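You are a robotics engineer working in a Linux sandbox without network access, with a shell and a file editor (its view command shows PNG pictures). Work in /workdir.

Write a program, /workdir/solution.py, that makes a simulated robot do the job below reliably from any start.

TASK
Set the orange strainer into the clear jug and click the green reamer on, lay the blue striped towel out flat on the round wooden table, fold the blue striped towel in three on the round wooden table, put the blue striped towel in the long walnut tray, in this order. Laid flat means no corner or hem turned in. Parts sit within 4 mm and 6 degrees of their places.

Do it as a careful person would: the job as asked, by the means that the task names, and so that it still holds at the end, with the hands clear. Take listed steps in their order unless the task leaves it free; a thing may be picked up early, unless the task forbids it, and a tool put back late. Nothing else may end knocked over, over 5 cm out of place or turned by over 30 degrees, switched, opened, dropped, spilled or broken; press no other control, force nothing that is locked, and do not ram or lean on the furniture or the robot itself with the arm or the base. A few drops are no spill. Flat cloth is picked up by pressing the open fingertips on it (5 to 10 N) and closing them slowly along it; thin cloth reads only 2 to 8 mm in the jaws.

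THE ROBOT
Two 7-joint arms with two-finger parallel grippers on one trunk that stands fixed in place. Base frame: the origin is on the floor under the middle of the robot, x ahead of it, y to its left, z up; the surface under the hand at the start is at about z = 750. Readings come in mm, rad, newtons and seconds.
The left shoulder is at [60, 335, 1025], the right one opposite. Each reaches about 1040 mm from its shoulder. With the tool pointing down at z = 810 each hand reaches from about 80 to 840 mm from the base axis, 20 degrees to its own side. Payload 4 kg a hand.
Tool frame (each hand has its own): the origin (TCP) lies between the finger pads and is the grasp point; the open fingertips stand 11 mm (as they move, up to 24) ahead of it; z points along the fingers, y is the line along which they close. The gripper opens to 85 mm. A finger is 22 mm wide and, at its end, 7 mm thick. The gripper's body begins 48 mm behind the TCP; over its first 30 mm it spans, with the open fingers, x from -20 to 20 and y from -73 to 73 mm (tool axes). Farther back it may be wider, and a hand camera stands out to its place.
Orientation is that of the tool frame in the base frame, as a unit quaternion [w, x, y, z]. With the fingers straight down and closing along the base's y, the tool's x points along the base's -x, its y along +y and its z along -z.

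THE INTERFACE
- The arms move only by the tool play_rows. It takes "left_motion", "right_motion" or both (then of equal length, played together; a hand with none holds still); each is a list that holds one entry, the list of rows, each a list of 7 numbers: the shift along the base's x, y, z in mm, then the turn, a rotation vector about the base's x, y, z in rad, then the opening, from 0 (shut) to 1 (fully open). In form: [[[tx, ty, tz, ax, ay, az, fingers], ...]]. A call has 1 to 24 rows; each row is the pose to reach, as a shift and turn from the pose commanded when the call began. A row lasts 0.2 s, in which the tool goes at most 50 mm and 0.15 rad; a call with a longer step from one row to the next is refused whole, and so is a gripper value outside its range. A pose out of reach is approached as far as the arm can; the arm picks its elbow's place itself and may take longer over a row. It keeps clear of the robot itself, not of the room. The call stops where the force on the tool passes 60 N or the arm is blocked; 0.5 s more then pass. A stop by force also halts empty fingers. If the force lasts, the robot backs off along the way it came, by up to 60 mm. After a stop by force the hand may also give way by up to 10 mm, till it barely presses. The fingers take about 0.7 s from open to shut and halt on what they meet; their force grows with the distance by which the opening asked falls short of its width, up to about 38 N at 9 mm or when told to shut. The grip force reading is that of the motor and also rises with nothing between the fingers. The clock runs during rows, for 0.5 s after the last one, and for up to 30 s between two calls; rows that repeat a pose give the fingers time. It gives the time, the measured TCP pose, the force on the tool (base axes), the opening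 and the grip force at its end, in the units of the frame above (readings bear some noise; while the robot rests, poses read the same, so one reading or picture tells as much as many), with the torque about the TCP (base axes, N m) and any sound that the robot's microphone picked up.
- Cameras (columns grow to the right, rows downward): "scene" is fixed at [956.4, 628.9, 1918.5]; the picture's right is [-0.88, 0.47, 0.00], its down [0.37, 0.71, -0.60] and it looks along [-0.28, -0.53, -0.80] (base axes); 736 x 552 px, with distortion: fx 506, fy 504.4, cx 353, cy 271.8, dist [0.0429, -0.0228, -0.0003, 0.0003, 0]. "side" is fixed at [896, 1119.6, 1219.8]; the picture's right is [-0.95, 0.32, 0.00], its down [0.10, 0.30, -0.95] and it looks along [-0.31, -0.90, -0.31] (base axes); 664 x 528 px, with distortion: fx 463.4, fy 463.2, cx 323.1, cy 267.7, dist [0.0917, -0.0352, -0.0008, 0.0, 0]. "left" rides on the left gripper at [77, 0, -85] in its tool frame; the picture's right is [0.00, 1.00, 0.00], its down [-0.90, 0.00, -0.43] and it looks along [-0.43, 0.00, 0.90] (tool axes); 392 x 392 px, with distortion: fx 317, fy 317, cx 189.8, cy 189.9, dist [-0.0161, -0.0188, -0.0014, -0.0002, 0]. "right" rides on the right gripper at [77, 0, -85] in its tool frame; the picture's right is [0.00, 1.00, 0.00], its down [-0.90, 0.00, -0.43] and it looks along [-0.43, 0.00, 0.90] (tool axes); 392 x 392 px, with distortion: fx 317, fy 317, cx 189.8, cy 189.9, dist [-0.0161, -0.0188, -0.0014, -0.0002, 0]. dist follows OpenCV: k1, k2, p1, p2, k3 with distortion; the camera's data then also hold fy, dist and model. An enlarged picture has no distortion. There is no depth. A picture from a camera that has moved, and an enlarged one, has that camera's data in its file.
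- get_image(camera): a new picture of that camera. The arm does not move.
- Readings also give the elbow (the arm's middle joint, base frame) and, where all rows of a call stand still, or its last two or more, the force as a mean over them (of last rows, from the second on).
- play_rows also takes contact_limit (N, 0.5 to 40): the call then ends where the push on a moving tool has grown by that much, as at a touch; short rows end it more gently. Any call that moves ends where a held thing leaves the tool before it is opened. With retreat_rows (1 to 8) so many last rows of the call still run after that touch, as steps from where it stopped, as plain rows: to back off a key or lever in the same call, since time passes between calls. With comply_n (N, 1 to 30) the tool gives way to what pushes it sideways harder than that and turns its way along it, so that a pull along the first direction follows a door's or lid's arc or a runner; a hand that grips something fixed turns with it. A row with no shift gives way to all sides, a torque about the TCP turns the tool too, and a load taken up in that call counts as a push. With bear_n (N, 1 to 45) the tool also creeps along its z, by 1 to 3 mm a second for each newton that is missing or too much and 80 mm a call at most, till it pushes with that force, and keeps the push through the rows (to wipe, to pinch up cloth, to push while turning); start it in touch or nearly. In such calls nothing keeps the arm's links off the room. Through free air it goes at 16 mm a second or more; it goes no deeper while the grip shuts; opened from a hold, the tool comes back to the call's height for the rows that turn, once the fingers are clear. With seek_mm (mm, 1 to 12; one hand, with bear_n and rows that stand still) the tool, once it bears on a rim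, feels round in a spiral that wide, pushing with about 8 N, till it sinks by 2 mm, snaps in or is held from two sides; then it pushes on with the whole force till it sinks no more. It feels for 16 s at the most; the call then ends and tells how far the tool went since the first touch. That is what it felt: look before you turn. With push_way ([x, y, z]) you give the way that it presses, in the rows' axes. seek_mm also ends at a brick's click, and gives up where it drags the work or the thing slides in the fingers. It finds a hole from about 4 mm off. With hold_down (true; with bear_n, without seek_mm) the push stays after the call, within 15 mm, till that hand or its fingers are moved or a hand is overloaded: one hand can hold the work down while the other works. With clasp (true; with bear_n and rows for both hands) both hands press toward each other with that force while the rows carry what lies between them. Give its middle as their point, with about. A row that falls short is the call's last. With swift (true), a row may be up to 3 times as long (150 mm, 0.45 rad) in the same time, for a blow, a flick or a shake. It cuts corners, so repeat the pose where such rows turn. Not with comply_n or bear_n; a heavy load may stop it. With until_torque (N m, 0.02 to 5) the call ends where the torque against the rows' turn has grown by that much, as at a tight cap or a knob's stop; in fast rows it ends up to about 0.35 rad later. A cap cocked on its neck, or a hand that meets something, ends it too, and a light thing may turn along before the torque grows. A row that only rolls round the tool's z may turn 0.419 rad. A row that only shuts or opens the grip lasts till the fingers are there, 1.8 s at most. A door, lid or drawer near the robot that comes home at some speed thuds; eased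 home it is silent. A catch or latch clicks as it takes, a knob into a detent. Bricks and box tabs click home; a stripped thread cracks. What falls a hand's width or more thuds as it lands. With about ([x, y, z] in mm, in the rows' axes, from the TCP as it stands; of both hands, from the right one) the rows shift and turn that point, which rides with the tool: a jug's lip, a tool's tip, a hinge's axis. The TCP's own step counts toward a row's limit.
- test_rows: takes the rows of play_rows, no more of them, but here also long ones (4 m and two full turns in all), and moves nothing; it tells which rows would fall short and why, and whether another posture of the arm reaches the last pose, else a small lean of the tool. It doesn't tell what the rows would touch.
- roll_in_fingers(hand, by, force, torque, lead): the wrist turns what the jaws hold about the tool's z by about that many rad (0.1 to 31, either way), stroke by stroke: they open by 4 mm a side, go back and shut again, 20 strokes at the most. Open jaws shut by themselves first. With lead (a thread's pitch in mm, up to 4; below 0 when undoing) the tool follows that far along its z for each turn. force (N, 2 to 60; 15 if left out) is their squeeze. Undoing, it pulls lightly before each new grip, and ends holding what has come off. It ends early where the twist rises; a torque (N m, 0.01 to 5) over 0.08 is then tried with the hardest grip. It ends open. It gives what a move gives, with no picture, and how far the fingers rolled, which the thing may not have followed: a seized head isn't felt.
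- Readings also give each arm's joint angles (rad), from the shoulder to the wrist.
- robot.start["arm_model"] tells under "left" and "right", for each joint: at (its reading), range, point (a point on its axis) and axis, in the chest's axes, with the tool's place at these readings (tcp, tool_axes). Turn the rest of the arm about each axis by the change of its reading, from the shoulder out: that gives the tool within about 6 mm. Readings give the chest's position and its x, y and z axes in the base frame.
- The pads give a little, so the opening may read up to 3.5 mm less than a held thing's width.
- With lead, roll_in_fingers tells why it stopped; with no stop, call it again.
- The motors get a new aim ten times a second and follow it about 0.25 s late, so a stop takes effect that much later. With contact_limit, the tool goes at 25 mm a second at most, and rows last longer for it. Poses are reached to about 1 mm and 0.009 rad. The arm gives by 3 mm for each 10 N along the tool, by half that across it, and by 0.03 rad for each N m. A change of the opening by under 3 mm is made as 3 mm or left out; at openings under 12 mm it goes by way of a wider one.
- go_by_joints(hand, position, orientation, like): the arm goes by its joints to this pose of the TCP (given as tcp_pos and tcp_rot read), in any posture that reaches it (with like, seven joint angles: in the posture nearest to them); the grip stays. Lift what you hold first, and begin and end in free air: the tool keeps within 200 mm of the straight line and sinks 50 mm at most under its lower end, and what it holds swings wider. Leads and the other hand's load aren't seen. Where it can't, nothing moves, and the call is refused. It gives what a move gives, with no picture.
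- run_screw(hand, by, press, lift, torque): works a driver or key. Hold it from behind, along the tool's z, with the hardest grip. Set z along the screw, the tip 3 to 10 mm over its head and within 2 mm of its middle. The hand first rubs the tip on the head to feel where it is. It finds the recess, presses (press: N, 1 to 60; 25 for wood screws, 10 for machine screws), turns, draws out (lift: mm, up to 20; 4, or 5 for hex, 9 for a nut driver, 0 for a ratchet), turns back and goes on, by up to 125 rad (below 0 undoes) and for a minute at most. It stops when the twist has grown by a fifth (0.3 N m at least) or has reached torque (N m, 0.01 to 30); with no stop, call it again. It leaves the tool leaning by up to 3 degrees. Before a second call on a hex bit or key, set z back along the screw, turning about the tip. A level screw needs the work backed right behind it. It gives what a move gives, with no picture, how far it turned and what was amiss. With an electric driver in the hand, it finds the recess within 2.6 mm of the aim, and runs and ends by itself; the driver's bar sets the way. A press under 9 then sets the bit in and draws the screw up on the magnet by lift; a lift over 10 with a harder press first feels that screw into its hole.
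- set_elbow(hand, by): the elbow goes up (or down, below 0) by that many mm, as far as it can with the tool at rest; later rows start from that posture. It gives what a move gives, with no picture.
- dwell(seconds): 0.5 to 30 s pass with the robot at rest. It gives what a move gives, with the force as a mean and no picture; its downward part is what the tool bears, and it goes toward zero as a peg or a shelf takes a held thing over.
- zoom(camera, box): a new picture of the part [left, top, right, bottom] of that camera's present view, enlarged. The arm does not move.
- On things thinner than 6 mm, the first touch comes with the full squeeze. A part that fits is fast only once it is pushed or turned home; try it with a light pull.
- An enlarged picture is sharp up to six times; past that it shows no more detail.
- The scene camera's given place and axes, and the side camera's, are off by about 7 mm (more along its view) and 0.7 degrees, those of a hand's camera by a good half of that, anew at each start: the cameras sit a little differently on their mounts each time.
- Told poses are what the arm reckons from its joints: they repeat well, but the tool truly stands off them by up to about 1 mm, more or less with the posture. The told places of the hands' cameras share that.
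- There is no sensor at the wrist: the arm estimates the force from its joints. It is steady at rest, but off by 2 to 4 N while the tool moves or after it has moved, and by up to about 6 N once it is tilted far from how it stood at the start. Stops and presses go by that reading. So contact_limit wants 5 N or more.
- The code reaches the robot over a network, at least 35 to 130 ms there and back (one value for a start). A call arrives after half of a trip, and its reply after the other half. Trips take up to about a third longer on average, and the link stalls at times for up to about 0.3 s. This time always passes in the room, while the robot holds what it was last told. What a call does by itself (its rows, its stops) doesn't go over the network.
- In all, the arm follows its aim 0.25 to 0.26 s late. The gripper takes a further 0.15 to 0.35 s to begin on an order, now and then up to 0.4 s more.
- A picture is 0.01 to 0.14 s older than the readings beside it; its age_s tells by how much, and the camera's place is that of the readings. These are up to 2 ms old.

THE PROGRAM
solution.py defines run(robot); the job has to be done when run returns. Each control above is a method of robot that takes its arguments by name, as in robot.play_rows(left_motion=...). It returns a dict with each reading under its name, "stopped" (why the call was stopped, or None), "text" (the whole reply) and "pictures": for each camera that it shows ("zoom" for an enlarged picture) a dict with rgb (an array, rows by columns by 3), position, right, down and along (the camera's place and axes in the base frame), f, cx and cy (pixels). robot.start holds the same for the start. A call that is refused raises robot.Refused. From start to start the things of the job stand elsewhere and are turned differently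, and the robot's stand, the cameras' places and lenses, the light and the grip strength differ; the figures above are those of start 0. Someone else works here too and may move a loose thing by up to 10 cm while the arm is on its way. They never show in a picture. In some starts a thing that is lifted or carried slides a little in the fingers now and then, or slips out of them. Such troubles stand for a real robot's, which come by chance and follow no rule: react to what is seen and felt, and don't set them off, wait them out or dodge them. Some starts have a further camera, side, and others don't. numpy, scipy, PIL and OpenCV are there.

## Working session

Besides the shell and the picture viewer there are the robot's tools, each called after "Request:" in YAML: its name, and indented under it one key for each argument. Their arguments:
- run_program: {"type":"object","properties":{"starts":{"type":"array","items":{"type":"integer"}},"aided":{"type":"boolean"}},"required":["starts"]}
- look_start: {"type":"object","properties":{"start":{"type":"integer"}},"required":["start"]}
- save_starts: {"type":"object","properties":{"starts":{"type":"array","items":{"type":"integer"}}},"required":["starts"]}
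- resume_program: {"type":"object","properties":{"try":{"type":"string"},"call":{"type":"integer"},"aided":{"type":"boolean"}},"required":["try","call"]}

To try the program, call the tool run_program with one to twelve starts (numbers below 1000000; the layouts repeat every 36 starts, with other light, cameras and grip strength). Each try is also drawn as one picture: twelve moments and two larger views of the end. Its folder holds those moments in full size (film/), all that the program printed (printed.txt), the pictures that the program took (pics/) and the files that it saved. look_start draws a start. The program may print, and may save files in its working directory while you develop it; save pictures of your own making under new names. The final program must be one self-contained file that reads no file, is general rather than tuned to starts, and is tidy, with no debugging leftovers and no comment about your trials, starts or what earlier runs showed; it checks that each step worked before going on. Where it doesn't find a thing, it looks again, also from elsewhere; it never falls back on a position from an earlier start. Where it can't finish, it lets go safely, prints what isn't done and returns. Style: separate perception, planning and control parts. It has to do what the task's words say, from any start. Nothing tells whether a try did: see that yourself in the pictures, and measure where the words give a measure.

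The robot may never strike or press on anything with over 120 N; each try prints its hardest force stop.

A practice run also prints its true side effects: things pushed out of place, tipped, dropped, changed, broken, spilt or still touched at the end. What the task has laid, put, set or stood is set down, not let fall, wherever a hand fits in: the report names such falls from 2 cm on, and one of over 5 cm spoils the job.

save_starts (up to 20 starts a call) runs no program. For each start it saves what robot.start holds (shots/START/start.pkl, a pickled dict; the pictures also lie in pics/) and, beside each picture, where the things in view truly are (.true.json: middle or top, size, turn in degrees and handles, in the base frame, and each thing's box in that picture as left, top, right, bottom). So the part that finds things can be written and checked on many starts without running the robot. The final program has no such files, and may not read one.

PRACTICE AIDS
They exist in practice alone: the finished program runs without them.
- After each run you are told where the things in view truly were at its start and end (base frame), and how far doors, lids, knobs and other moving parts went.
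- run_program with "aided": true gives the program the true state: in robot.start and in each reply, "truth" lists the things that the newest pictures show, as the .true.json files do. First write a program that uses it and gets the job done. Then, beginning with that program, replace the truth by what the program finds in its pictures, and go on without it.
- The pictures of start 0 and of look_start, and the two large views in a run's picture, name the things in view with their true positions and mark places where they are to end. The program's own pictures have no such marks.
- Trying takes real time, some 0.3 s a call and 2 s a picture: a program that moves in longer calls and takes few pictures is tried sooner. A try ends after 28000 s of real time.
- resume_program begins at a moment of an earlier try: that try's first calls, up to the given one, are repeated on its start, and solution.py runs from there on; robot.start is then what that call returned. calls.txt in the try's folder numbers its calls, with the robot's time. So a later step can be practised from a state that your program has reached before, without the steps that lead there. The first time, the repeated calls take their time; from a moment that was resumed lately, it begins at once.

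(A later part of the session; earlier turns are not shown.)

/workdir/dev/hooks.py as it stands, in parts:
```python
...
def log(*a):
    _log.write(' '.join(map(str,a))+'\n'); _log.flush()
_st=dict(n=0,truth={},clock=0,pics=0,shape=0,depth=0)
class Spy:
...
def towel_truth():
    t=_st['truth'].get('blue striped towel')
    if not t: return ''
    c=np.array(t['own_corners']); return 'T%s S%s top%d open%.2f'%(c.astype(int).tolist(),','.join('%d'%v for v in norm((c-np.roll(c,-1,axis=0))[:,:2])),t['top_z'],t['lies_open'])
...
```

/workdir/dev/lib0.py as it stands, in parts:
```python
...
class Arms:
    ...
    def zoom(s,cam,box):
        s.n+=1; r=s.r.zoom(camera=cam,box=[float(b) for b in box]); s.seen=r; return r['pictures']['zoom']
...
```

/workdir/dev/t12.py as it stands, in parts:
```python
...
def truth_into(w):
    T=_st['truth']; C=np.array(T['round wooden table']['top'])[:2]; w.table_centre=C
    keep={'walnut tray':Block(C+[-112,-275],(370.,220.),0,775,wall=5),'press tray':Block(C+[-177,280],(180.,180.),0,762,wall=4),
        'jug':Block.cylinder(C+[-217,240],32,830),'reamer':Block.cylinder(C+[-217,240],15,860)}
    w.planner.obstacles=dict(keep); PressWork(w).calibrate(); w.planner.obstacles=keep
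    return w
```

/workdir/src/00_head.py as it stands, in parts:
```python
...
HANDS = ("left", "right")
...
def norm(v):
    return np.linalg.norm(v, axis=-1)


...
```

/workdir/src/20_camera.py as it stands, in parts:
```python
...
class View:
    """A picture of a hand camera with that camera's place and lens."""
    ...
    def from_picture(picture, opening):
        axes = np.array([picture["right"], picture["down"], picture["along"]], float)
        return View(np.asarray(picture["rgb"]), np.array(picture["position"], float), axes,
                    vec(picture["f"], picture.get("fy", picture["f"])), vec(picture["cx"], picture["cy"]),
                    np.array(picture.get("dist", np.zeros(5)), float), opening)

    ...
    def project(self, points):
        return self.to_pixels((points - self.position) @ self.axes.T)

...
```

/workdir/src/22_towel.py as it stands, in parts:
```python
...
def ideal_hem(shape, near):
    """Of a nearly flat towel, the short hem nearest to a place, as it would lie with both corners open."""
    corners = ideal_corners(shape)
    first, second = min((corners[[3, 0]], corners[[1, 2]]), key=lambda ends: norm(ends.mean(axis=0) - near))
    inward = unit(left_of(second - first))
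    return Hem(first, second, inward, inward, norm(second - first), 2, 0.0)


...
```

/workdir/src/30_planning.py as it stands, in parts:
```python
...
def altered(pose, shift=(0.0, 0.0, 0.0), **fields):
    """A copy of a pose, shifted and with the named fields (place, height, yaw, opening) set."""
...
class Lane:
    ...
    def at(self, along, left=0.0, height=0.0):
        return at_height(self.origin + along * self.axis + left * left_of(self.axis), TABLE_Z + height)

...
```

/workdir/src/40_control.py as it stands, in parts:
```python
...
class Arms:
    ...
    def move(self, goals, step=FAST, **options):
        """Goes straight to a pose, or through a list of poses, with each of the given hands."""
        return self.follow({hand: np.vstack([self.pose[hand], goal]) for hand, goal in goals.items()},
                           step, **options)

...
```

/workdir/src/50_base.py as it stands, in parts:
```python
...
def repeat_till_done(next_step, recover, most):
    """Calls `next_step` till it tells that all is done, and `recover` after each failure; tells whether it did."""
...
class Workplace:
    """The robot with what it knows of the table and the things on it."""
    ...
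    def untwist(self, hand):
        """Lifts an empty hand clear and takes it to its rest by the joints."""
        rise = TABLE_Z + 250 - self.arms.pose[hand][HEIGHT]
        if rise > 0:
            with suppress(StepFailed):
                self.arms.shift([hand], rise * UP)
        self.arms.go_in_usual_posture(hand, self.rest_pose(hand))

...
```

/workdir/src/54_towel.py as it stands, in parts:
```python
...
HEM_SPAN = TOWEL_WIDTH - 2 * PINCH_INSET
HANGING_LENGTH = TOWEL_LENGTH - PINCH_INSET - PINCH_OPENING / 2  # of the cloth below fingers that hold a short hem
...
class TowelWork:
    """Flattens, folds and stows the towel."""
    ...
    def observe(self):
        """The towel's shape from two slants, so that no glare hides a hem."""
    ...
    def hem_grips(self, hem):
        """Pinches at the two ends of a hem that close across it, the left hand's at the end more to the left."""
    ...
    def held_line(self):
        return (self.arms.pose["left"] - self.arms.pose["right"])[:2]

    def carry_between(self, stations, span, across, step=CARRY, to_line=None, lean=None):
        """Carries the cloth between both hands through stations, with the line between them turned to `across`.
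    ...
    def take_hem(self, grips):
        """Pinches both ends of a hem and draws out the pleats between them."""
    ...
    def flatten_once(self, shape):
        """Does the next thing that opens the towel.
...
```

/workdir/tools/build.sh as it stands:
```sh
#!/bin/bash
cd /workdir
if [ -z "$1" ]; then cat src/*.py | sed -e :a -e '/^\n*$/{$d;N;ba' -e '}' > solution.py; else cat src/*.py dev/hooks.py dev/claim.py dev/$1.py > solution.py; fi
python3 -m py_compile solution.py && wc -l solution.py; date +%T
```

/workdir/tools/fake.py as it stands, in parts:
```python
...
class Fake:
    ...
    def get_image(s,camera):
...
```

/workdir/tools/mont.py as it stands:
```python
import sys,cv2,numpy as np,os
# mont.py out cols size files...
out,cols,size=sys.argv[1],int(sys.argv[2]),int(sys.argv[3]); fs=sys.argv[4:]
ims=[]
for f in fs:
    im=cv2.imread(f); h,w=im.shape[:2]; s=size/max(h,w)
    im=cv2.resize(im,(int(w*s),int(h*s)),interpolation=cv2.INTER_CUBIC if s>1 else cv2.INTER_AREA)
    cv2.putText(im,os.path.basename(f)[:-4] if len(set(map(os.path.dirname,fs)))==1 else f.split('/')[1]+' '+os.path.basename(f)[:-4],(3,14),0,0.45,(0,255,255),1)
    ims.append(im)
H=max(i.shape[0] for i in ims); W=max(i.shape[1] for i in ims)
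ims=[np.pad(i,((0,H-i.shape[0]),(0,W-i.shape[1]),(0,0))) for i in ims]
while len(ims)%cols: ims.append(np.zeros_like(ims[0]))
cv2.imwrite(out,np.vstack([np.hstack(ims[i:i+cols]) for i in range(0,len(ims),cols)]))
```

View /workdir/view/e.jpg

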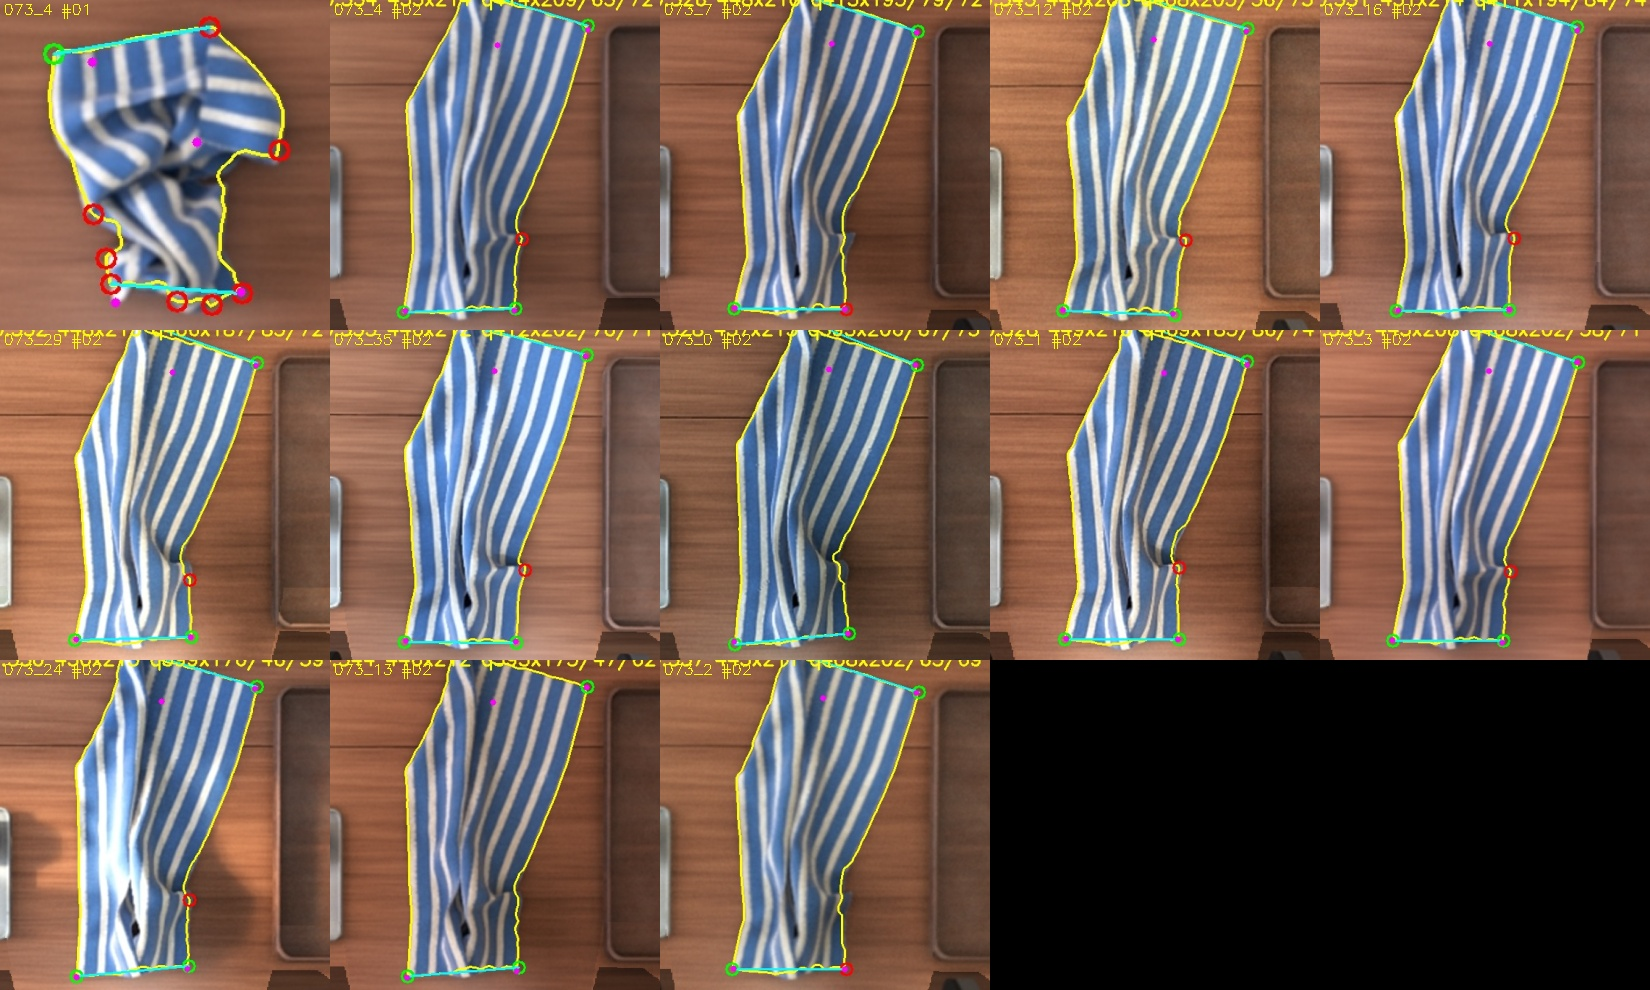

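```bash
cd /workdir; ls -lt dev | head -20; cat dev/t8.py; cat dev/t9.py 2>/dev/null | head -70; for b in 058 059 060 061 066 067; do echo == $b; python3 tools/seq.py $b | cut -c1-170; done
```

```text
total 152
drwxr-xr-x 14 agent agent  4096 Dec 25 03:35 claims
-rw-r--r--  1 agent agent  3529 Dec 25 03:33 t12.py
-rw-r--r--  1 agent agent  2052 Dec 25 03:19 t11.py
-rw-r--r--  1 agent agent  1161 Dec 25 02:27 t10.py
-rw-r--r--  1 agent agent  6846 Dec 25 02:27 hooks.py
-rw-r--r--  1 agent agent   443 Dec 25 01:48 t9.py
-rw-r--r--  1 agent agent  1058 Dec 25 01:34 t8.py
-rw-r--r--  1 agent agent  2263 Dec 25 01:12 t6.py
-rw-r--r--  1 agent agent  1463 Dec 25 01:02 t7.py
-rw-r--r--  1 agent agent  2849 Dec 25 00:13 t5.py
-rw-r--r--  1 agent agent   429 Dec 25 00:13 lib4.py
-rw-r--r--  1 agent agent  3379 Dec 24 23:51 t4.py
-rw-r--r--  1 agent agent    71 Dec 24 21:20 full.py
-rw-r--r--  1 agent agent  2208 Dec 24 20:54 t2.py
-rw-r--r--  1 agent agent   430 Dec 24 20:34 t1.py
-rw-r--r--  1 agent agent   991 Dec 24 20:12 t3.py
-rw-r--r--  1 agent agent   314 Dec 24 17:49 p1.py
-rw-r--r--  1 agent agent   849 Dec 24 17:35 p2.py
-rw-r--r--  1 agent agent   732 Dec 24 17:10 r7.py
VARIANTS=['flip']
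_fo=TowelWork.flatten_once
def run(robot):
    robot=Spy(robot); v=claim(); V=VARIANTS[v%len(VARIANTS)]; log('Variant',V)
    w=Workplace(robot)
    for h in HANDS: w.untwist(h)
    truth_into(w)
    tw=TowelWork(w); log('lane',tw.lane.origin-w.table_centre,tw.lane.angle)
    if V=='flip': TowelWork.lay_inward=TowelWork.lay_outward
    def step():
        if _st['clock']>142 and not tw.done or tw.done:
            tw.observe(); log('STOP'); return True
        return tw.next_step()
    TowelWork.fold=lambda *a: None
    repeat_till_done(step,tw.put_down_what_is_held,14); log('DONE',tw.done,_st['clock'])
def truth_into(w):
    T=_st['truth']; C=np.array(T['round wooden table']['top'])[:2]; w.table_centre=C
    keep={'walnut tray':Block(C+[-112,-275],(370.,220.),0,775,wall=5),'press tray':Block(C+[-177,280],(180.,180.),0,762,wall=4),
        'jug':Block.cylinder(C+[-217,240],32,830),'reamer':Block.cylinder(C+[-217,240],15,860)}
    w.planner.obstacles=dict(keep); PressWork(w).calibrate(); w.planner.obstacles=keep
    return w
def run(robot):
    robot=Spy(robot); w=truth_place(robot,False); tw=TowelWork(w); tw.done,tw.stowings,tw.folds,tw.was_flat=2,1,1,True
    tw.expected=at_height(w.planner.obstacles['walnut tray'].centre,750); t0=_st['clock']
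    def step():
        if _st['clock']>t0+LIMIT: tw.observe(); log('STOP'); return True
        return tw.next_step()
    repeat_till_done(step,tw.put_down_what_is_held,14); log('DONE',tw.done,_st['clock'])
LIMIT=150
== 058
== 059
== 060
060_start0 graze loosen #2 A0.53 | IN #3 A0.84
060_start2 graze loosen #2 A0.53 | IN #3 g26/61 #4 g27/60 stroke (noway) #5 A0.86 stroke (noway)
060_start3 plain loosen #2 A0.53 | IN #3 g19/51 #4 g18/54 stroke (noway) #5 g22/54 stroke (noway)
060_start4 plain loosen #2 A0.56 | IN #3 g15/44
060_start5 shakegraze loosen #2 A0.54 | IN <an arm fell short of its path>
060_start6 shake loosen #2 A0.53 | IN <an arm fell short of its path>
060_start7 shakegraze loosen #2 A0.53 | IN <an arm fell short of its path>
060_start12 shake loosen #2 A0.54 <what was held has slipped>
060_start13 plain loosen #2 A0.55 | IN #3 g17/47
060_start16 graze loosen #2 A0.54 | IN #3 g14/70
060_start24 shake loosen #2 A0.28 draw #3 A0.12 draw #4 A0.12 draw #5 A0.11 #6 A0.20 <the other end of the short hem was not foun>
060_start35 shakegraze loosen #2 A0.55 | IN <an arm fell short of its path>
== 061
== 066
== 067
067_start0 flip loosen #2 A0.53 | OUT #3 g4/76 pull #4 g3/0 #5 g4/72 STOP DONE 0 159.0
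067_start1 flip loosen #2 A0.53 | OUT #3 g7/78 pull #4 g7/80 STOP DONE 0 150.3
067_start2 flip loosen #2 A0.53 | OUT #3 g7/72 pull #4 g6/0 #5 g8/69 STOP DONE 0 156.2
067_start3 flip loosen #2 A0.53 | OUT #3 A0.85 | OUT #4 A0.86 STOP DONE 0 174.5
067_start4 flip loosen #2 A0.56 | OUT #3 g4/77 pull #4 g7/73 STOP DONE 0 152.3
067_start7 flip loosen #2 A0.52 | OUT #3 A0.85 | OUT #4 g19/61 STOP DONE 0 169.1
067_start12 flip loosen #2 A0.50 | OUT #3 g19/55 pull #4 g18/36 #5 g18/63 STOP DONE 0 156.8
067_start13 flip loosen #2 A0.54 | OUT #3 g5/76 pull #4 g5/77 STOP DONE 0 152.7
067_start16 flip loosen #2 A0.55 | OUT #3 g6/75 pull #4 g5/76 STOP DONE 0 158.3
067_start24 flip loosen #2 A0.55 | OUT #3 g6/76 pull #4 g4/76 STOP DONE 0 149.1
067_start29 flip loosen #2 A0.53 | OUT #3 g5/74 pull #4 g11/0 #5 g7/65 STOP DONE 0 160.2
067_start35 flip loosen #2 A0.54 | OUT #3 g6/73 pull #4 g6/77 stroke (noway) | OUT #5 g8/69 STOP DONE 0 192.8Traceback (most recent call last):
  File "/workdir/tools/seq.py", line 12, in <module>
    elif len(ev)>1: ev.append('#%s A%.2f'%(w[2],A)+(' '+w[4]+' '+re.search(r' (d0\.\d+S?)',l).group(1) if 0.27<A<0.42 and 'FOLD' in ev else ''))
                                                                 ^^^^^^^^^^^^^^^^^^^^^^^^^^^^^^^^^^
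AttributeError: 'NoneType' object has no attribute 'group'
Traceback (most recent call last):
  File "/workdir/tools/seq.py", line 12, in <module>
    elif len(ev)>1: ev.append('#%s A%.2f'%(w[2],A)+(' '+w[4]+' '+re.search(r' (d0\.\d+S?)',l).group(1) if 0.27<A<0.42 and 'FOLD' in ev else ''))
                                                                 ^^^^^^^^^^^^^^^^^^^^^^^^^^^^^^^^^^
AttributeError: 'NoneType' object has no attribute 'group'
Traceback (most recent call last):
  File "/workdir/tools/seq.py", line 12, in <module>
    elif len(ev)>1: ev.append('#%s A%.2f'%(w[2],A)+(' '+w[4]+' '+re.search(r' (d0\.\d+S?)',l).group(1) if 0.27<A<0.42 and 'FOLD' in ev else ''))
                                                                 ^^^^^^^^^^^^^^^^^^^^^^^^^^^^^^^^^^
AttributeError: 'NoneType' object has no attribute 'group'
Traceback (most recent call last):
  File "/workdir/tools/seq.py", line 12, in <module>
    elif len(ev)>1: ev.append('#%s A%.2f'%(w[2],A)+(' '+w[4]+' '+re.search(r' (d0\.\d+S?)',l).group(1) if 0.27<A<0.42 and 'FOLD' in ev else ''))
                                                                 ^^^^^^^^^^^^^^^^^^^^^^^^^^^^^^^^^^
AttributeError: 'NoneType' object has no attribute 'group'
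```

```bash
cd /workdir; sed -i "s/if 0.27<A<0.42 and 'FOLD' in ev else/if 0.27<A<0.42 and 'FOLD' in ev and ' d0.' in l else/" tools/seq.py; sed -n 1,32p dev/t6.py; for b in 057 058 059 061 066; do echo == $b; python3 tools/seq.py $b | sed 's/loosen #2 A0.5. //' | cut -c1-130; done
```

```text
def side(self,tag,p):
    r=self.arms.robot; pic=r.get_image(camera='scene')['pictures']['scene']
    u=View.from_picture(pic,0).project(p); b=[int(u[0]-70),int(u[1]-70),int(u[0]+70),int(u[1]+70)]
    cv2.imwrite(tag+'.jpg',np.asarray(r.zoom(camera='scene',box=b)['pictures']['zoom']['rgb'])[...,::-1])
def pat(self,shape,inset,opening,force,slide,turn):
    o=shape.rectangle(); tray=self.planner.obstacles['walnut tray']; axis=direction(tray.angle)
    far=(shape.outline-tray.centre)@axis; mid=np.mean((shape.outline[far>far.max()-40]-tray.centre)@left_of(axis))
    spot=tray.centre+(far.max()-inset)*axis+mid*left_of(axis)
    g=self.place.choose('right',self.planner.presses('right',spot,opening,near_axis(tray.angle+turn,10)))
    self.place.travel({'right':altered(g,(0,0,50))})
    self.arms.press_down({'right':altered(g,(0,0,5))},force)
    if slide: self.arms.shift(['right'],axis*slide,6)
    self.arms.shift(['right'],40*UP,20)
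trace(TowelWork,'stow')
VARIANTS=[('g',560,(25,50,5,10,0))]
def run(robot):
    global VARIANT,FARTHEST_HANG
    robot=Spy(robot); v=claim(); VARIANT=VARIANTS[v%len(VARIANTS)]; log('Variant',VARIANT[0]+'s%d'%VARIANT[2][3]); FARTHEST_HANG=VARIANT[1]
    w=Workplace(robot)
    for h in HANDS: w.untwist(h)
    truth_into(w)
    tw=TowelWork(w); log('lane',tw.lane.origin-w.table_centre,tw.lane.angle)
    def step():
        if _st['clock']>200 and not tw.done or tw.done==2:
            S=tw.observe()
            if tw.done==2:
                c=at_height(w.planner.obstacles['walnut tray'].centre,760); w.withdraw('right'); side(tw,'before',c); log('Pat'); pat(tw,S,*VARIANT[2]); tw.observe(); w.withdraw('right'); side(tw,'after',c)
            log('STOP'); return True
        return tw.next_step()
    repeat_till_done(step,tw.put_down_what_is_held,14); log('DONE',tw.done,_st['clock'])
def truth_into(w):
    T=_st['truth']; C=np.array(T['round wooden table']['top'])[:2]; w.table_centre=C
== 057
057_start200 loosen <what the hands hold is not one whole hem> #3 A0.58 | IN #4 g11/54 FOLD #5 A0.35 STOW #6 A0.33 END 362.3
057_start217 loosen | IN #3 g19/75 pull #4 g6/70 FOLD #5 A0.36 STOW #6 A0.31 END 353.2
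057_start228 END 20.3
057_start240 loosen <an arm fell short of its path> #3 A0.55 #4 A0.56 draw <an arm fell short of its path> #5 A0.46 #6 A0.47 #7 A0
057_start245 loosen | IN #3 g16/41 pull #4 g15/36 | OUT #5 g11/63 pull #6 g9/64 FOLD #7 A0.33 STOW #8 A0.31 END 433.0
057_start256 loosen | IN #3 g12/61 pull #4 g21/59 | IN #5 g15/72 #6 g24/49 #7 g15/79 pull (noway) | IN #8 g20/67 pull #9 g6/69 FOL
057_start287 loosen | IN #3 g16/68 pull #4 g17/70 | OUT #5 g18/0 #6 g18/49 pull #7 g16/0 #8 g13/59 FOLD (noway) <the left hand fin
057_start295 loosen | IN #3 g23/47 pull #4 g15/50 | OUT #5 g10/63 FOLD #6 A0.33 STOW #7 A0.31 END 394.0
057_start302 loosen <an arm fell short of its path> #3 A0.54 #4 A0.54 draw <an arm fell short of its path> #5 A0.38 #6 A0.37 #7 A0
057_start311 loosen <a pinch missed the cloth> #3 A0.57 #4 A0.57 draw #5 A0.21 #6 A0.14 | OUT #7 g31/46 pull #8 g19/54 | IN #9 g17
== 058
058_start0 al80rev 90 80 28 (52, 24) [12, (-235, 80), (-235, 10), (-205, -12), (-135, -55), (-20, -140)] 25 -4 | IN #3 g9/71 FOLD 
058_start1 al60 90 60 25 (36, 18) [12, (-235, 80), (-235, 10), (-205, -12), (-135, -55), (-20, -140)] 45 10 | IN #3 g15/53 pull (n
058_start3 al60rev 90 60 28 (36, 18) [12, (-235, 80), (-235, 10), (-205, -12), (-135, -55), (-20, -140)] 25 -4 | IN #3 g16/52 pull
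058_start4 al60rev 90 60 28 (36, 18) [12, (-235, 80), (-235, 10), (-205, -12), (-135, -55), (-20, -140)] 25 -4 | IN #3 g14/58 pull
058_start5 al44 90 44 25 (18,) [12, (-235, 80), (-235, 10), (-205, -12), (-135, -55), (-20, -140)] 45 10 | IN #3 g21/58 pull #4 g9
058_start7 al60 90 60 25 (36, 18) [12, (-235, 80), (-235, 10), (-205, -12), (-135, -55), (-20, -140)] 45 10 | IN #3 g17/49 pull #4
058_start12 al60 90 60 25 (36, 18) [12, (-235, 80), (-235, 10), (-205, -12), (-135, -55), (-20, -140)] 45 10 | IN #3 g15/45 pull #
058_start13 al80rev 90 80 28 (52, 24) [12, (-235, 80), (-235, 10), (-205, -12), (-135, -55), (-20, -140)] 25 -4 | IN #3 g15/67 pul
058_start16 al44 90 44 25 (18,) [12, (-235, 80), (-235, 10), (-205, -12), (-135, -55), (-20, -140)] 45 10 | IN #3 g20/48 pull #4 g
058_start24 al80rev 90 80 28 (52, 24) [12, (-235, 80), (-235, 10), (-205, -12), (-135, -55), (-20, -140)] 25 -4 | IN #3 g16/48 #4 
058_start29 al60rev 90 60 28 (36, 18) [12, (-235, 80), (-235, 10), (-205, -12), (-135, -55), (-20, -140)] 25 -4 | IN #3 g10/67 pul
058_start35 al44 90 44 25 (18,) [12, (-235, 80), (-235, 10), (-205, -12), (-135, -55), (-20, -140)] 45 10 | IN #3 g7/73 FOLD #4 A0
== 059
059_start0 i70 | IN #3 g19/40 pull #4 g6/76 FOLD #5 A0.32 STOW #6 A0.29 STOP DONE 2 237.3
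059_start1 r70 | IN #3 A0.84 | OUT #4 g5/70 FOLD #5 A0.34 STOW #6 A0.33 STOP DONE 2 272.6
059_start3 i70 | IN #3 g14/49 pull #4 g14/52 stroke #5 g12/51 stroke #6 g13/53 | OUT #7 g25/68 pull #8 g18/37 #9 g20/42 stroke #10
059_start4 r70 | IN #3 g20/37 pull #4 g13/45 stroke #5 g6/64 FOLD #6 A0.32 STOW #7 A0.31 STOP DONE 2 254.0
059_start5 r85 | IN #3 g8/68 #4 g16/46 pull #5 g10/70 FOLD #6 A0.35 STOW #7 A0.35 STOP DONE 2 243.8
059_start7 i85 | IN #3 g14/49 pull #4 g14/47 stroke #5 g13/54 stroke #6 g12/53 | OUT #7 g11/60 pull #8 g9/0 #9 g11/63 stroke (nowa
059_start12 r85 | IN #3 g14/47 pull #4 g14/48 stroke #5 g12/53 stroke #6 g12/53 | OUT #7 g21/55 pull #8 g16/48 #9 g17/50 stroke #1
059_start13 i70 | IN #3 g23/40 pull #4 g23/43 stroke #5 g21/43 stroke #6 g22/42 | OUT #7 g8/57 FOLD #8 A0.33 STOW #9 A0.33 STOP DO
059_start16 i85 | IN #3 g14/50 pull #4 g14/52 stroke (noway) stroke (noway) | OUT #5 g9/73 FOLD #6 A0.36 STOW #7 A0.31 STOP DONE 2
059_start24 r85 | IN #3 g14/49 pull #4 g9/60 FOLD #5 A0.35 STOW #6 A0.30 STOP DONE 2 250.3
059_start29 i85 | IN <what was held has slipped> #3 g9/72 FOLD #4 A0.36 STOW #5 A0.29 STOP DONE 2 219.4
059_start35 r70 | IN #3 g11/62 FOLD #4 A0.35 STOW #5 A0.33 STOP DONE 2 220.9
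== 061
061_start0 f560s10 | IN #3 g7/73 FOLD #4 A0.35 STOW STOW #5 A0.32 #6 A0.33 STOP DONE 2 237.6
061_start1 f560s0 | IN #3 g17/53 pull #4 g13/48 stroke #5 g13/51 | IN #6 g29/50 pull #7 g12/47 stroke #8 g13/50 | OUT #9 g9/73 FOL
061_start2 f560s0 | IN #3 g14/68 pull #4 g13/65 stroke (noway) | OUT #5 g16/40 pull #6 g11/0 #7 g10/59 FOLD #8 A0.33 STOW STOW #9 
061_start3 f500s10 | IN #3 g18/67 pull #4 g11/71 FOLD #5 A0.33 STOW STOW #6 A0.33 #7 A0.34 STOP DONE 2 266.5
061_start4 f560s10 | IN #3 A0.87 | OUT #4 g16/50 pull #5 g11/58 FOLD #6 A0.35 STOW STOW #7 A0.36 #8 A0.37 STOP DONE 2 314.7
061_start5 f500s10 | IN #3 g10/68 pull #4 g6/74 FOLD #5 A0.35 STOW STOW #6 A0.32 #7 A0.33 STOP DONE 2 261.7
061_start7 f500s10 | IN #3 g22/46 #4 g24/0 pull #5 g10/66 FOLD #6 A0.35 STOW STOW #7 A0.34 #8 A0.35 STOP DONE 2 266.4
061_start12 f560s0 | IN #3 g15/48 pull #4 g14/50 stroke #5 g12/50 | IN #6 g22/53 pull #7 g13/50 stroke #8 g13/50 | OUT #9 g14/49 p
061_start13 f560s0 | IN #3 g21/44 pull #4 g17/47 stroke #5 g12/51 | IN #6 g21/47 pull #7 g13/52 stroke #8 g12/52 | OUT #9 g22/75 p
061_start16 f560s10 | IN #3 g10/70 FOLD #4 A0.33 STOW STOW #5 A0.34 #6 A0.34 STOP DONE 2 237.3
061_start24 f560s10 | IN #3 g7/70 pull #4 g7/62 FOLD #5 A0.32 STOW STOW #6 A0.31 #7 A0.33 STOP DONE 2 268.8
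061_start29 f500s10 | IN #3 g19/51 pull #4 g14/50 stroke #5 g13/53 | OUT #6 g18/59 pull #7 g15/48 stroke #8 g15/49 #9 g14/45 | IN 
== 066
066_start0 gs10 | IN #3 g11/61 pull #4 g7/67 FOLD #5 A0.33 STOW STOW #6 A0.33 #7 A0.34 STOP DONE 2 258.9
066_start1 gs10 | IN #3 g9/67 FOLD #4 A0.33 STOW STOW #5 A0.32 #6 A0.34 STOP DONE 2 233.7
066_start2 gs10 | IN #3 g9/69 FOLD #4 A0.35 | OUT #5 A0.48 STOP DONE 0 220.8
066_start3 gs10 | IN #3 g14/49 pull #4 g13/52 stroke #5 g10/54 | IN #6 g23/53 STOP DONE 0 221.1
066_start4 gs10 | IN #3 g24/46 pull #4 g13/47 stroke #5 g13/50 | IN #6 g28/40 STOP DONE 0 217.5
066_start7 gs10 | IN #3 g17/59 pull #4 g15/59 stroke #5 g9/57 #6 g11/58 FOLD #7 A0.35 STOW STOW #8 A0.28 #9 A0.29 STOP DONE 2 275.
066_start12 gs10 | IN #3 g10/75 pull #4 g8/64 FOLD #5 A0.35 STOW STOW #6 A0.32 #7 A0.33 STOP DONE 2 262.0
066_start13 gs10 | IN #3 g13/53 pull #4 g13/53 stroke #5 g11/53 | IN #6 g21/59 #7 g21/46 #8 g23/56 STOP DONE 0 236.2
066_start16 gs10 | IN #3 g27/63 pull #4 g9/70 stroke #5 g11/74 | IN #6 g20/47 STOP DONE 0 217.9
066_start24 gs10 | IN #3 g15/54 pull #4 g13/49 stroke #5 g13/49 | IN #6 g41/53 STOP DONE 0 225.7
066_start29 gs10 | IN #3 g21/48 pull #4 g22/45 stroke #5 g20/46 | IN #6 A0.86 STOP DONE 0 224.5
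066_start35 gs10 | IN #3 g21/68 pull #4 g7/71 FOLD #5 A0.33 STOW STOW #6 A0.33 #7 A0.34 STOP DONE 2 260.4
```

```bash
cd /workdir; cat > dev/t13.py <<'E'
def snap(self,tag):
    r=self.arms.robot; pic=r.get_image(camera='scene')['pictures']['scene']
    p=np.array(_st['truth']['blue striped towel']['own_corners'][3]); log('snap',tag,towel_truth())
    u=View.from_picture(pic,0).project(p+[0,-15,15]); b=[int(u[0]-30),int(u[1]-30),int(u[0]+30),int(u[1]+30)]
    cv2.imwrite(tag+'.jpg',np.asarray(r.zoom(camera='scene',box=b)['pictures']['zoom']['rgb'])[...,::-1])
_li=TowelWork.lay_inward; N=[0]
def lay_inward(self):
    N[0]+=1
    span = np.clip(norm(self.held_line()), HEM_SPAN - 8, HEM_SPAN + 15)
    self.carry_between([self.lane.at(300,0,HANGING_LENGTH+70)],span,self.lane.angle+90)
    self.arms.move(dict(self.arms.pose),rest=5)
    snap(self,'hang%d'%N[0])
    if N[0]==2:
        self.arms.move({h:[altered(p,(0,0,r)) for r in (-45,-45,10,10,-45,-45,10,10,0)] for h,p in self.arms.pose.items()},step=100,swift=True,rest=5)
        snap(self,'shaken')
    _li(self)
TowelWork.lay_inward=lay_inward
def run(robot):
    robot=Spy(robot); log('Variant','snap')
    w=Workplace(robot)
    for h in HANDS: w.untwist(h)
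    truth_into(w)
    tw=TowelWork(w); log('lane',tw.lane.origin-w.table_centre,tw.lane.angle)
    def step():
        shape=tw.observe(); tw.expected=tw.lane.at(200)
        if N[0]: snap(tw,'laid%d'%N[0])
        if _st['clock']>175 or N[0]==2: log('STOP'); return True
        if N[0]:
            tw.take_hem(tw.hem_grips(ideal_hem(shape,tw.lane.origin))); tw.lay_inward(); return False
        tw.touch_ups=[]; tw.flatten_once(shape); return False
    repeat_till_done(step,tw.put_down_what_is_held,60); log('DONE',tw.done,_st['clock'])
E
sed -n '/^def truth_into/,$p' dev/t12.py >> dev/t13.py; tools/build.sh t13; sed -n 1,58p src/20_camera.py
```

```text
2102 solution.py
03:53:08
# ======================================================================================
# Perception
# ======================================================================================

@dataclass
class View:
    """A picture of a hand camera with that camera's place and lens."""
    rgb: np.ndarray
    position: np.ndarray
    axes: np.ndarray
    focal: np.ndarray
    middle: np.ndarray
    distortion: np.ndarray
    opening: float

    @staticmethod
    def from_picture(picture, opening):
        axes = np.array([picture["right"], picture["down"], picture["along"]], float)
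        return View(np.asarray(picture["rgb"]), np.array(picture["position"], float), axes,
                    vec(picture["f"], picture.get("fy", picture["f"])), vec(picture["cx"], picture["cy"]),
                    np.array(picture.get("dist", np.zeros(5)), float), opening)

    def remounted(self, error):
        """The same view with the camera shifted (mm) and turned (degrees) in its own axes."""
        turn = Rotation.from_rotvec(np.radians(error[3:])).as_matrix()
        return replace(self, position=self.position + error[:3] @ self.axes, axes=turn.T @ self.axes)

    def to_pixels(self, local):
        depth = np.maximum(local[..., 2], 1.0)
        x, y = np.clip(local[..., 0] / depth, -1.2, 1.2), np.clip(local[..., 1] / depth, -1.2, 1.2)
        k1, k2, p1, p2, k3 = self.distortion
        r2 = x * x + y * y
        gain = 1 + r2 * (k1 + r2 * (k2 + r2 * k3))
        bent = np.stack([x * gain + 2 * p1 * x * y + p2 * (r2 + 2 * x * x),
                         y * gain + p1 * (r2 + 2 * y * y) + 2 * p2 * x * y], axis=-1)
        return bent * self.focal + self.middle

    def project(self, points):
        return self.to_pixels((points - self.position) @ self.axes.T)

    def shows(self, points):
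        columns, rows = self.project(points).T
        return map_coordinates(self.free_pixels(), [rows, columns], order=0).all()

    def free_pixels(self):
        """Mask of the pixels that the hand's own fingers leave free."""
        free = np.full(self.rgb.shape[:2], 255, np.uint8)
        right = vec(0, 1, 0)
        axes = np.array([right, np.cross(CAMERA_AXIS, right), CAMERA_AXIS])
        half, tip = self.opening / 2, fingertip_reach(self.opening)
        sections = ((tip + 3, 14, -3, 10), (tip - 38, 14, -3, 16), (-48, 22, -3, 34))
        for side in (-1, 1):
            points = np.array([(x, side * (half + y), z) for z, width, inner, outer in sections
                               for x in (-width, width) for y in (inner, outer)])
            pixels = self.to_pixels((points - CAMERA_PLACE) @ axes.T)
            cv2.fillConvexPoly(free, cv2.convexHull(pixels.astype(np.int32)), 0)
        return free
```

Request:
run_program:
  starts: [2,4,7,12,16,29]
  aided: true

```text
start 2: the program ran to its end; ended at 198 s after 83 calls; force stops 0; side effects: none; picture: runs/074_start2/film.png
truly, at the start (base frame, mm): press jug middle [616.0, -41.0, 784.0], turned -90.0 degrees; press strainer middle [701.0, -41.0, 767.0], turned -90.0 degrees; reamer middle [656.0, 44.0, 776.0], turned -90.0 degrees; blue striped towel middle [586.0, -268.0, 770.0], its own corners [[476.0, -225.0, 756.0], [485.0, -333.0, 753.0], [614.0, -295.0, 780.0], [683.0, -205.0, 751.0]], 24% lying open; round wooden table top [833.0, -281.0, 750.0], turned -90.0 degrees; long walnut tray inside top [721.0, -556.0, 755.0], turned -90.0 degrees; press tray middle [656.0, -1.0, 756.0], turned -90.0 degrees
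truly, at the end (base frame, mm): press jug middle [616.0, -41.0, 784.0], turned -90.0 degrees; press strainer middle [701.0, -41.0, 767.0], turned -90.0 degrees; reamer middle [656.0, 44.0, 776.0], turned -90.0 degrees; blue striped towel middle [590.0, -271.0, 752.0], its own corners [[445.0, -129.0, 762.0], [450.0, -412.0, 775.0], [809.0, -410.0, 751.0], [801.0, -119.0, 751.0]], 89% lying open; round wooden table top [833.0, -281.0, 750.0], turned -90.0 degrees; long walnut tray inside top [721.0, -556.0, 755.0], turned -90.0 degrees

start 4: the program ran to its end; ended at 190 s after 81 calls; force stops 0; side effects: none; picture: runs/074_start4/film.png
truly, at the start (base frame, mm): press jug middle [666.0, 9.0, 784.0], turned -90.0 degrees; press strainer middle [751.0, 9.0, 767.0], turned -90.0 degrees; reamer middle [706.0, 94.0, 776.0], turned -90.0 degrees; blue striped towel middle [636.0, -218.0, 770.0], its own corners [[526.0, -175.0, 756.0], [535.0, -283.0, 753.0], [664.0, -245.0, 780.0], [733.0, -155.0, 751.0]], 24% lying open; round wooden table top [883.0, -231.0, 750.0], turned -90.0 degrees; long walnut tray inside top [771.0, -506.0, 755.0], turned -90.0 degrees; press tray middle [706.0, 49.0, 756.0], turned -90.0 degrees
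truly, at the end (base frame, mm): press jug middle [666.0, 9.0, 784.0], turned -90.0 degrees; press strainer middle [751.0, 9.0, 767.0], turned -90.0 degrees; reamer middle [706.0, 94.0, 776.0], turned -90.0 degrees; blue striped towel middle [634.0, -237.0, 751.0], its own corners [[427.0, -77.0, 751.0], [418.0, -359.0, 751.0], [846.0, -395.0, 751.0], [865.0, -103.0, 751.0]], 99% lying open; round wooden table top [883.0, -231.0, 750.0], turned -90.0 degrees; long walnut tray inside top [771.0, -506.0, 755.0], turned -90.0 degrees

start 7: the program ran to its end; ended at 190 s after 82 calls; force stops 0; side effects: none; picture: runs/074_start7/film.png
truly, at the start (base frame, mm): press jug middle [566.0, 9.0, 784.0], turned -90.0 degrees; press strainer middle [651.0, 9.0, 767.0], turned -90.0 degrees; reamer middle [606.0, 94.0, 776.0], turned -90.0 degrees; blue striped towel middle [536.0, -218.0, 770.0], its own corners [[426.0, -175.0, 756.0], [435.0, -283.0, 753.0], [564.0, -245.0, 780.0], [633.0, -155.0, 751.0]], 24% lying open; round wooden table top [783.0, -231.0, 750.0], turned -90.0 degrees; long walnut tray inside top [671.0, -506.0, 755.0], turned -90.0 degrees; press tray middle [606.0, 49.0, 756.0], turned -90.0 degrees
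truly, at the end (base frame, mm): press jug middle [566.0, 9.0, 784.0], turned -90.0 degrees; press strainer middle [651.0, 9.0, 767.0], turned -90.0 degrees; reamer middle [606.0, 94.0, 776.0], turned -90.0 degrees; blue striped towel middle [543.0, -233.0, 751.0], its own corners [[327.0, -83.0, 762.0], [327.0, -371.0, 751.0], [762.0, -382.0, 751.0], [766.0, -89.0, 751.0]], 99% lying open; round wooden table top [783.0, -231.0, 750.0], turned -90.0 degrees; long walnut tray inside top [671.0, -506.0, 755.0], turned -90.0 degrees

start 12: the program ran to its end; ended at 193 s after 81 calls; force stops 0; side effects: none; picture: runs/074_start12/film.png
truly, at the start (base frame, mm): press jug middle [616.0, -141.0, 784.0], turned -90.0 degrees; press strainer middle [701.0, -141.0, 767.0], turned -90.0 degrees; reamer middle [656.0, -56.0, 776.0], turned -90.0 degrees; blue striped towel middle [586.0, -368.0, 770.0], its own corners [[476.0, -325.0, 756.0], [485.0, -433.0, 753.0], [614.0, -395.0, 780.0], [683.0, -305.0, 751.0]], 24% lying open; round wooden table top [833.0, -381.0, 750.0], turned -90.0 degrees; long walnut tray inside top [721.0, -656.0, 755.0], turned -90.0 degrees; press tray middle [656.0, -101.0, 756.0], turned -90.0 degrees
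truly, at the end (base frame, mm): press jug middle [616.0, -141.0, 784.0], turned -90.0 degrees; press strainer middle [701.0, -141.0, 767.0], turned -90.0 degrees; reamer middle [656.0, -56.0, 776.0], turned -90.0 degrees; blue striped towel middle [575.0, -363.0, 752.0], its own corners [[401.0, -229.0, 758.0], [377.0, -491.0, 765.0], [795.0, -499.0, 751.0], [769.0, -225.0, 751.0]], 88% lying open; round wooden table top [833.0, -381.0, 750.0], turned -90.0 degrees; long walnut tray inside top [721.0, -656.0, 755.0], turned -90.0 degrees; checked napkin middle [348.0, 536.0, 619.0], its own corners [[449.0, 600.0, 601.0], [445.0, 515.0, 601.0], [367.0, 398.0, 601.0], [273.0, 579.0, 605.0]], 29% lying open

start 16: the program ran to its end; ended at 197 s after 83 calls; force stops 0; side effects: none; picture: runs/074_start16/film.png
truly, at the start (base frame, mm): press jug middle [616.0, -141.0, 784.0], turned -90.0 degrees; press strainer middle [701.0, -141.0, 767.0], turned -90.0 degrees; reamer middle [656.0, -56.0, 776.0], turned -90.0 degrees; blue striped towel middle [586.0, -368.0, 770.0], its own corners [[476.0, -325.0, 756.0], [485.0, -433.0, 753.0], [614.0, -395.0, 780.0], [683.0, -305.0, 751.0]], 24% lying open; round wooden table top [833.0, -381.0, 750.0], turned -90.0 degrees; long walnut tray inside top [721.0, -656.0, 755.0], turned -90.0 degrees; press tray middle [656.0, -101.0, 756.0], turned -90.0 degrees
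truly, at the end (base frame, mm): press jug middle [616.0, -141.0, 784.0], turned -90.0 degrees; press strainer middle [701.0, -141.0, 767.0], turned -90.0 degrees; reamer middle [656.0, -56.0, 776.0], turned -90.0 degrees; blue striped towel middle [574.0, -364.0, 751.0], its own corners [[356.0, -225.0, 751.0], [366.0, -513.0, 751.0], [800.0, -502.0, 751.0], [776.0, -226.0, 751.0]], 98% lying open; round wooden table top [833.0, -381.0, 750.0], turned -90.0 degrees; long walnut tray inside top [721.0, -656.0, 755.0], turned -90.0 degrees; checked napkin middle [348.0, 536.0, 619.0], its own corners [[449.0, 600.0, 601.0], [445.0, 515.0, 601.0], [367.0, 398.0, 601.0], [273.0, 579.0, 605.0]], 29% lying open

start 29: the program ran to its end; ended at 197 s after 83 calls; force stops 0; side effects: none; picture: runs/074_start29/film.png
truly, at the start (base frame, mm): press jug middle [516.0, 9.0, 784.0], turned -90.0 degrees; press strainer middle [601.0, 9.0, 767.0], turned -90.0 degrees; reamer middle [556.0, 94.0, 776.0], turned -90.0 degrees; blue striped towel middle [486.0, -218.0, 770.0], its own corners [[376.0, -175.0, 756.0], [385.0, -283.0, 753.0], [514.0, -245.0, 780.0], [583.0, -155.0, 751.0]], 24% lying open; round wooden table top [733.0, -231.0, 750.0], turned -90.0 degrees; long walnut tray inside top [621.0, -506.0, 755.0], turned -90.0 degrees; press tray middle [556.0, 49.0, 756.0], turned -90.0 degrees; long walnut tray middle [621.0, -506.0, 762.0], turned -90.0 degrees
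truly, at the end (base frame, mm): press jug middle [516.0, 9.0, 784.0], turned -90.0 degrees; press strainer middle [601.0, 9.0, 767.0], turned -90.0 degrees; reamer middle [556.0, 94.0, 776.0], turned -90.0 degrees; blue striped towel middle [493.0, -229.0, 751.0], its own corners [[277.0, -78.0, 751.0], [288.0, -365.0, 753.0], [711.0, -379.0, 751.0], [718.0, -88.0, 751.0]], 98% lying open; round wooden table top [733.0, -231.0, 750.0], turned -90.0 degrees; long walnut tray inside top [621.0, -506.0, 755.0], turned -90.0 degrees
```

```bash
cd /workdir; python3 tools/seq.py 074; grep -h snap runs/074_start{2,12,16}/log.txt; python3 tools/mont.py view/e.jpg 5 250 $(for s in 2 4 7 12 16 29; do for t in hang1 laid1 hang2 shaken laid2; do echo runs/074_start$s/$t.jpg; done; done)
```

```text
074_start2 snap loosen #2 A0.54 | IN #3 g9/66 [284,432,291,439]^13 | IN #4 g5/70 [283,359,291,356]^25 STOP DONE 0 196.9
074_start4 snap loosen #2 A0.55 | IN #3 g13/52 [280,415,293,441]^21 | IN #4 g12/52 [282,429,292,438]^20 STOP DONE 0 189.7
074_start7 snap loosen #2 A0.53 | IN #3 g12/65 [284,432,292,431]^12 | IN #4 g14/65 [288,435,293,439]^12 STOP DONE 0 189.8
074_start12 snap loosen #2 A0.53 | IN #3 g14/70 [273,414,276,409]^31 | IN #4 g26/49 [263,418,275,368]^23 STOP DONE 0 192.8
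074_start16 snap loosen #2 A0.54 | IN #3 g13/50 [290,423,275,423]^18 | IN #4 g13/49 [288,434,277,420]^12 STOP DONE 0 196.0
074_start29 snap loosen #2 A0.58 | IN #3 g10/64 [288,427,291,438]^19 | IN #4 g14/65 [287,423,291,441]^19 STOP DONE 0 196.0
Variant snap
snap hang1 T[[702, -131, 1215], [698, -408, 1224], [706, -453, 853], [675, -176, 832]] S277,45,278,52 top1238 open0.09
snap laid1 T[[362, -136, 751], [377, -420, 751], [809, -411, 751], [801, -120, 751]] S284,432,291,439 top763 open0.99
snap hang2 T[[699, -138, 1223], [696, -408, 1230], [695, -452, 853], [680, -171, 831]] S270,44,281,38 top1246 open0.09
snap shaken T[[699, -138, 1224], [696, -408, 1229], [708, -449, 851], [688, -168, 831]] S270,42,281,31 top1246 open0.09
snap laid2 T[[445, -129, 762], [450, -412, 775], [809, -410, 751], [801, -119, 751]] S283,359,291,356 top775 open0.89
Variant snap
snap hang1 T[[706, -240, 1204], [695, -506, 1234], [705, -518, 825], [681, -242, 828]] S266,15,277,25 top1242 open0.07
snap laid1 T[[375, -236, 751], [388, -509, 772], [802, -518, 751], [784, -242, 751]] S273,414,276,409 top781 open0.93
snap hang2 T[[701, -246, 1220], [689, -494, 1246], [695, -506, 845], [677, -240, 865]] S248,13,266,24 top1253 open0.07
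snap shaken T[[701, -245, 1220], [688, -495, 1245], [704, -508, 845], [686, -243, 862]] S250,20,265,15 top1253 open0.07
snap laid2 T[[401, -229, 758], [377, -491, 765], [795, -499, 751], [769, -225, 751]] S263,418,275,368 top773 open0.88
Variant snap
snap hang1 T[[707, -236, 1205], [692, -515, 1212], [703, -548, 843], [680, -271, 829]] S279,34,277,44 top1241 open0.07
snap laid1 T[[355, -235, 751], [370, -525, 751], [793, -527, 751], [778, -252, 751]] S290,423,275,423 top768 open0.98
snap hang2 T[[709, -237, 1205], [694, -506, 1211], [698, -512, 834], [686, -246, 848]] S269,7,266,24 top1242 open0.07
snap shaken T[[709, -237, 1205], [694, -506, 1211], [710, -511, 834], [694, -245, 848]] S269,16,266,17 top1242 open0.08
snap laid2 T[[356, -225, 751], [366, -513, 751], [800, -502, 751], [776, -226, 751]] S288,434,277,420 top762 open0.98
```

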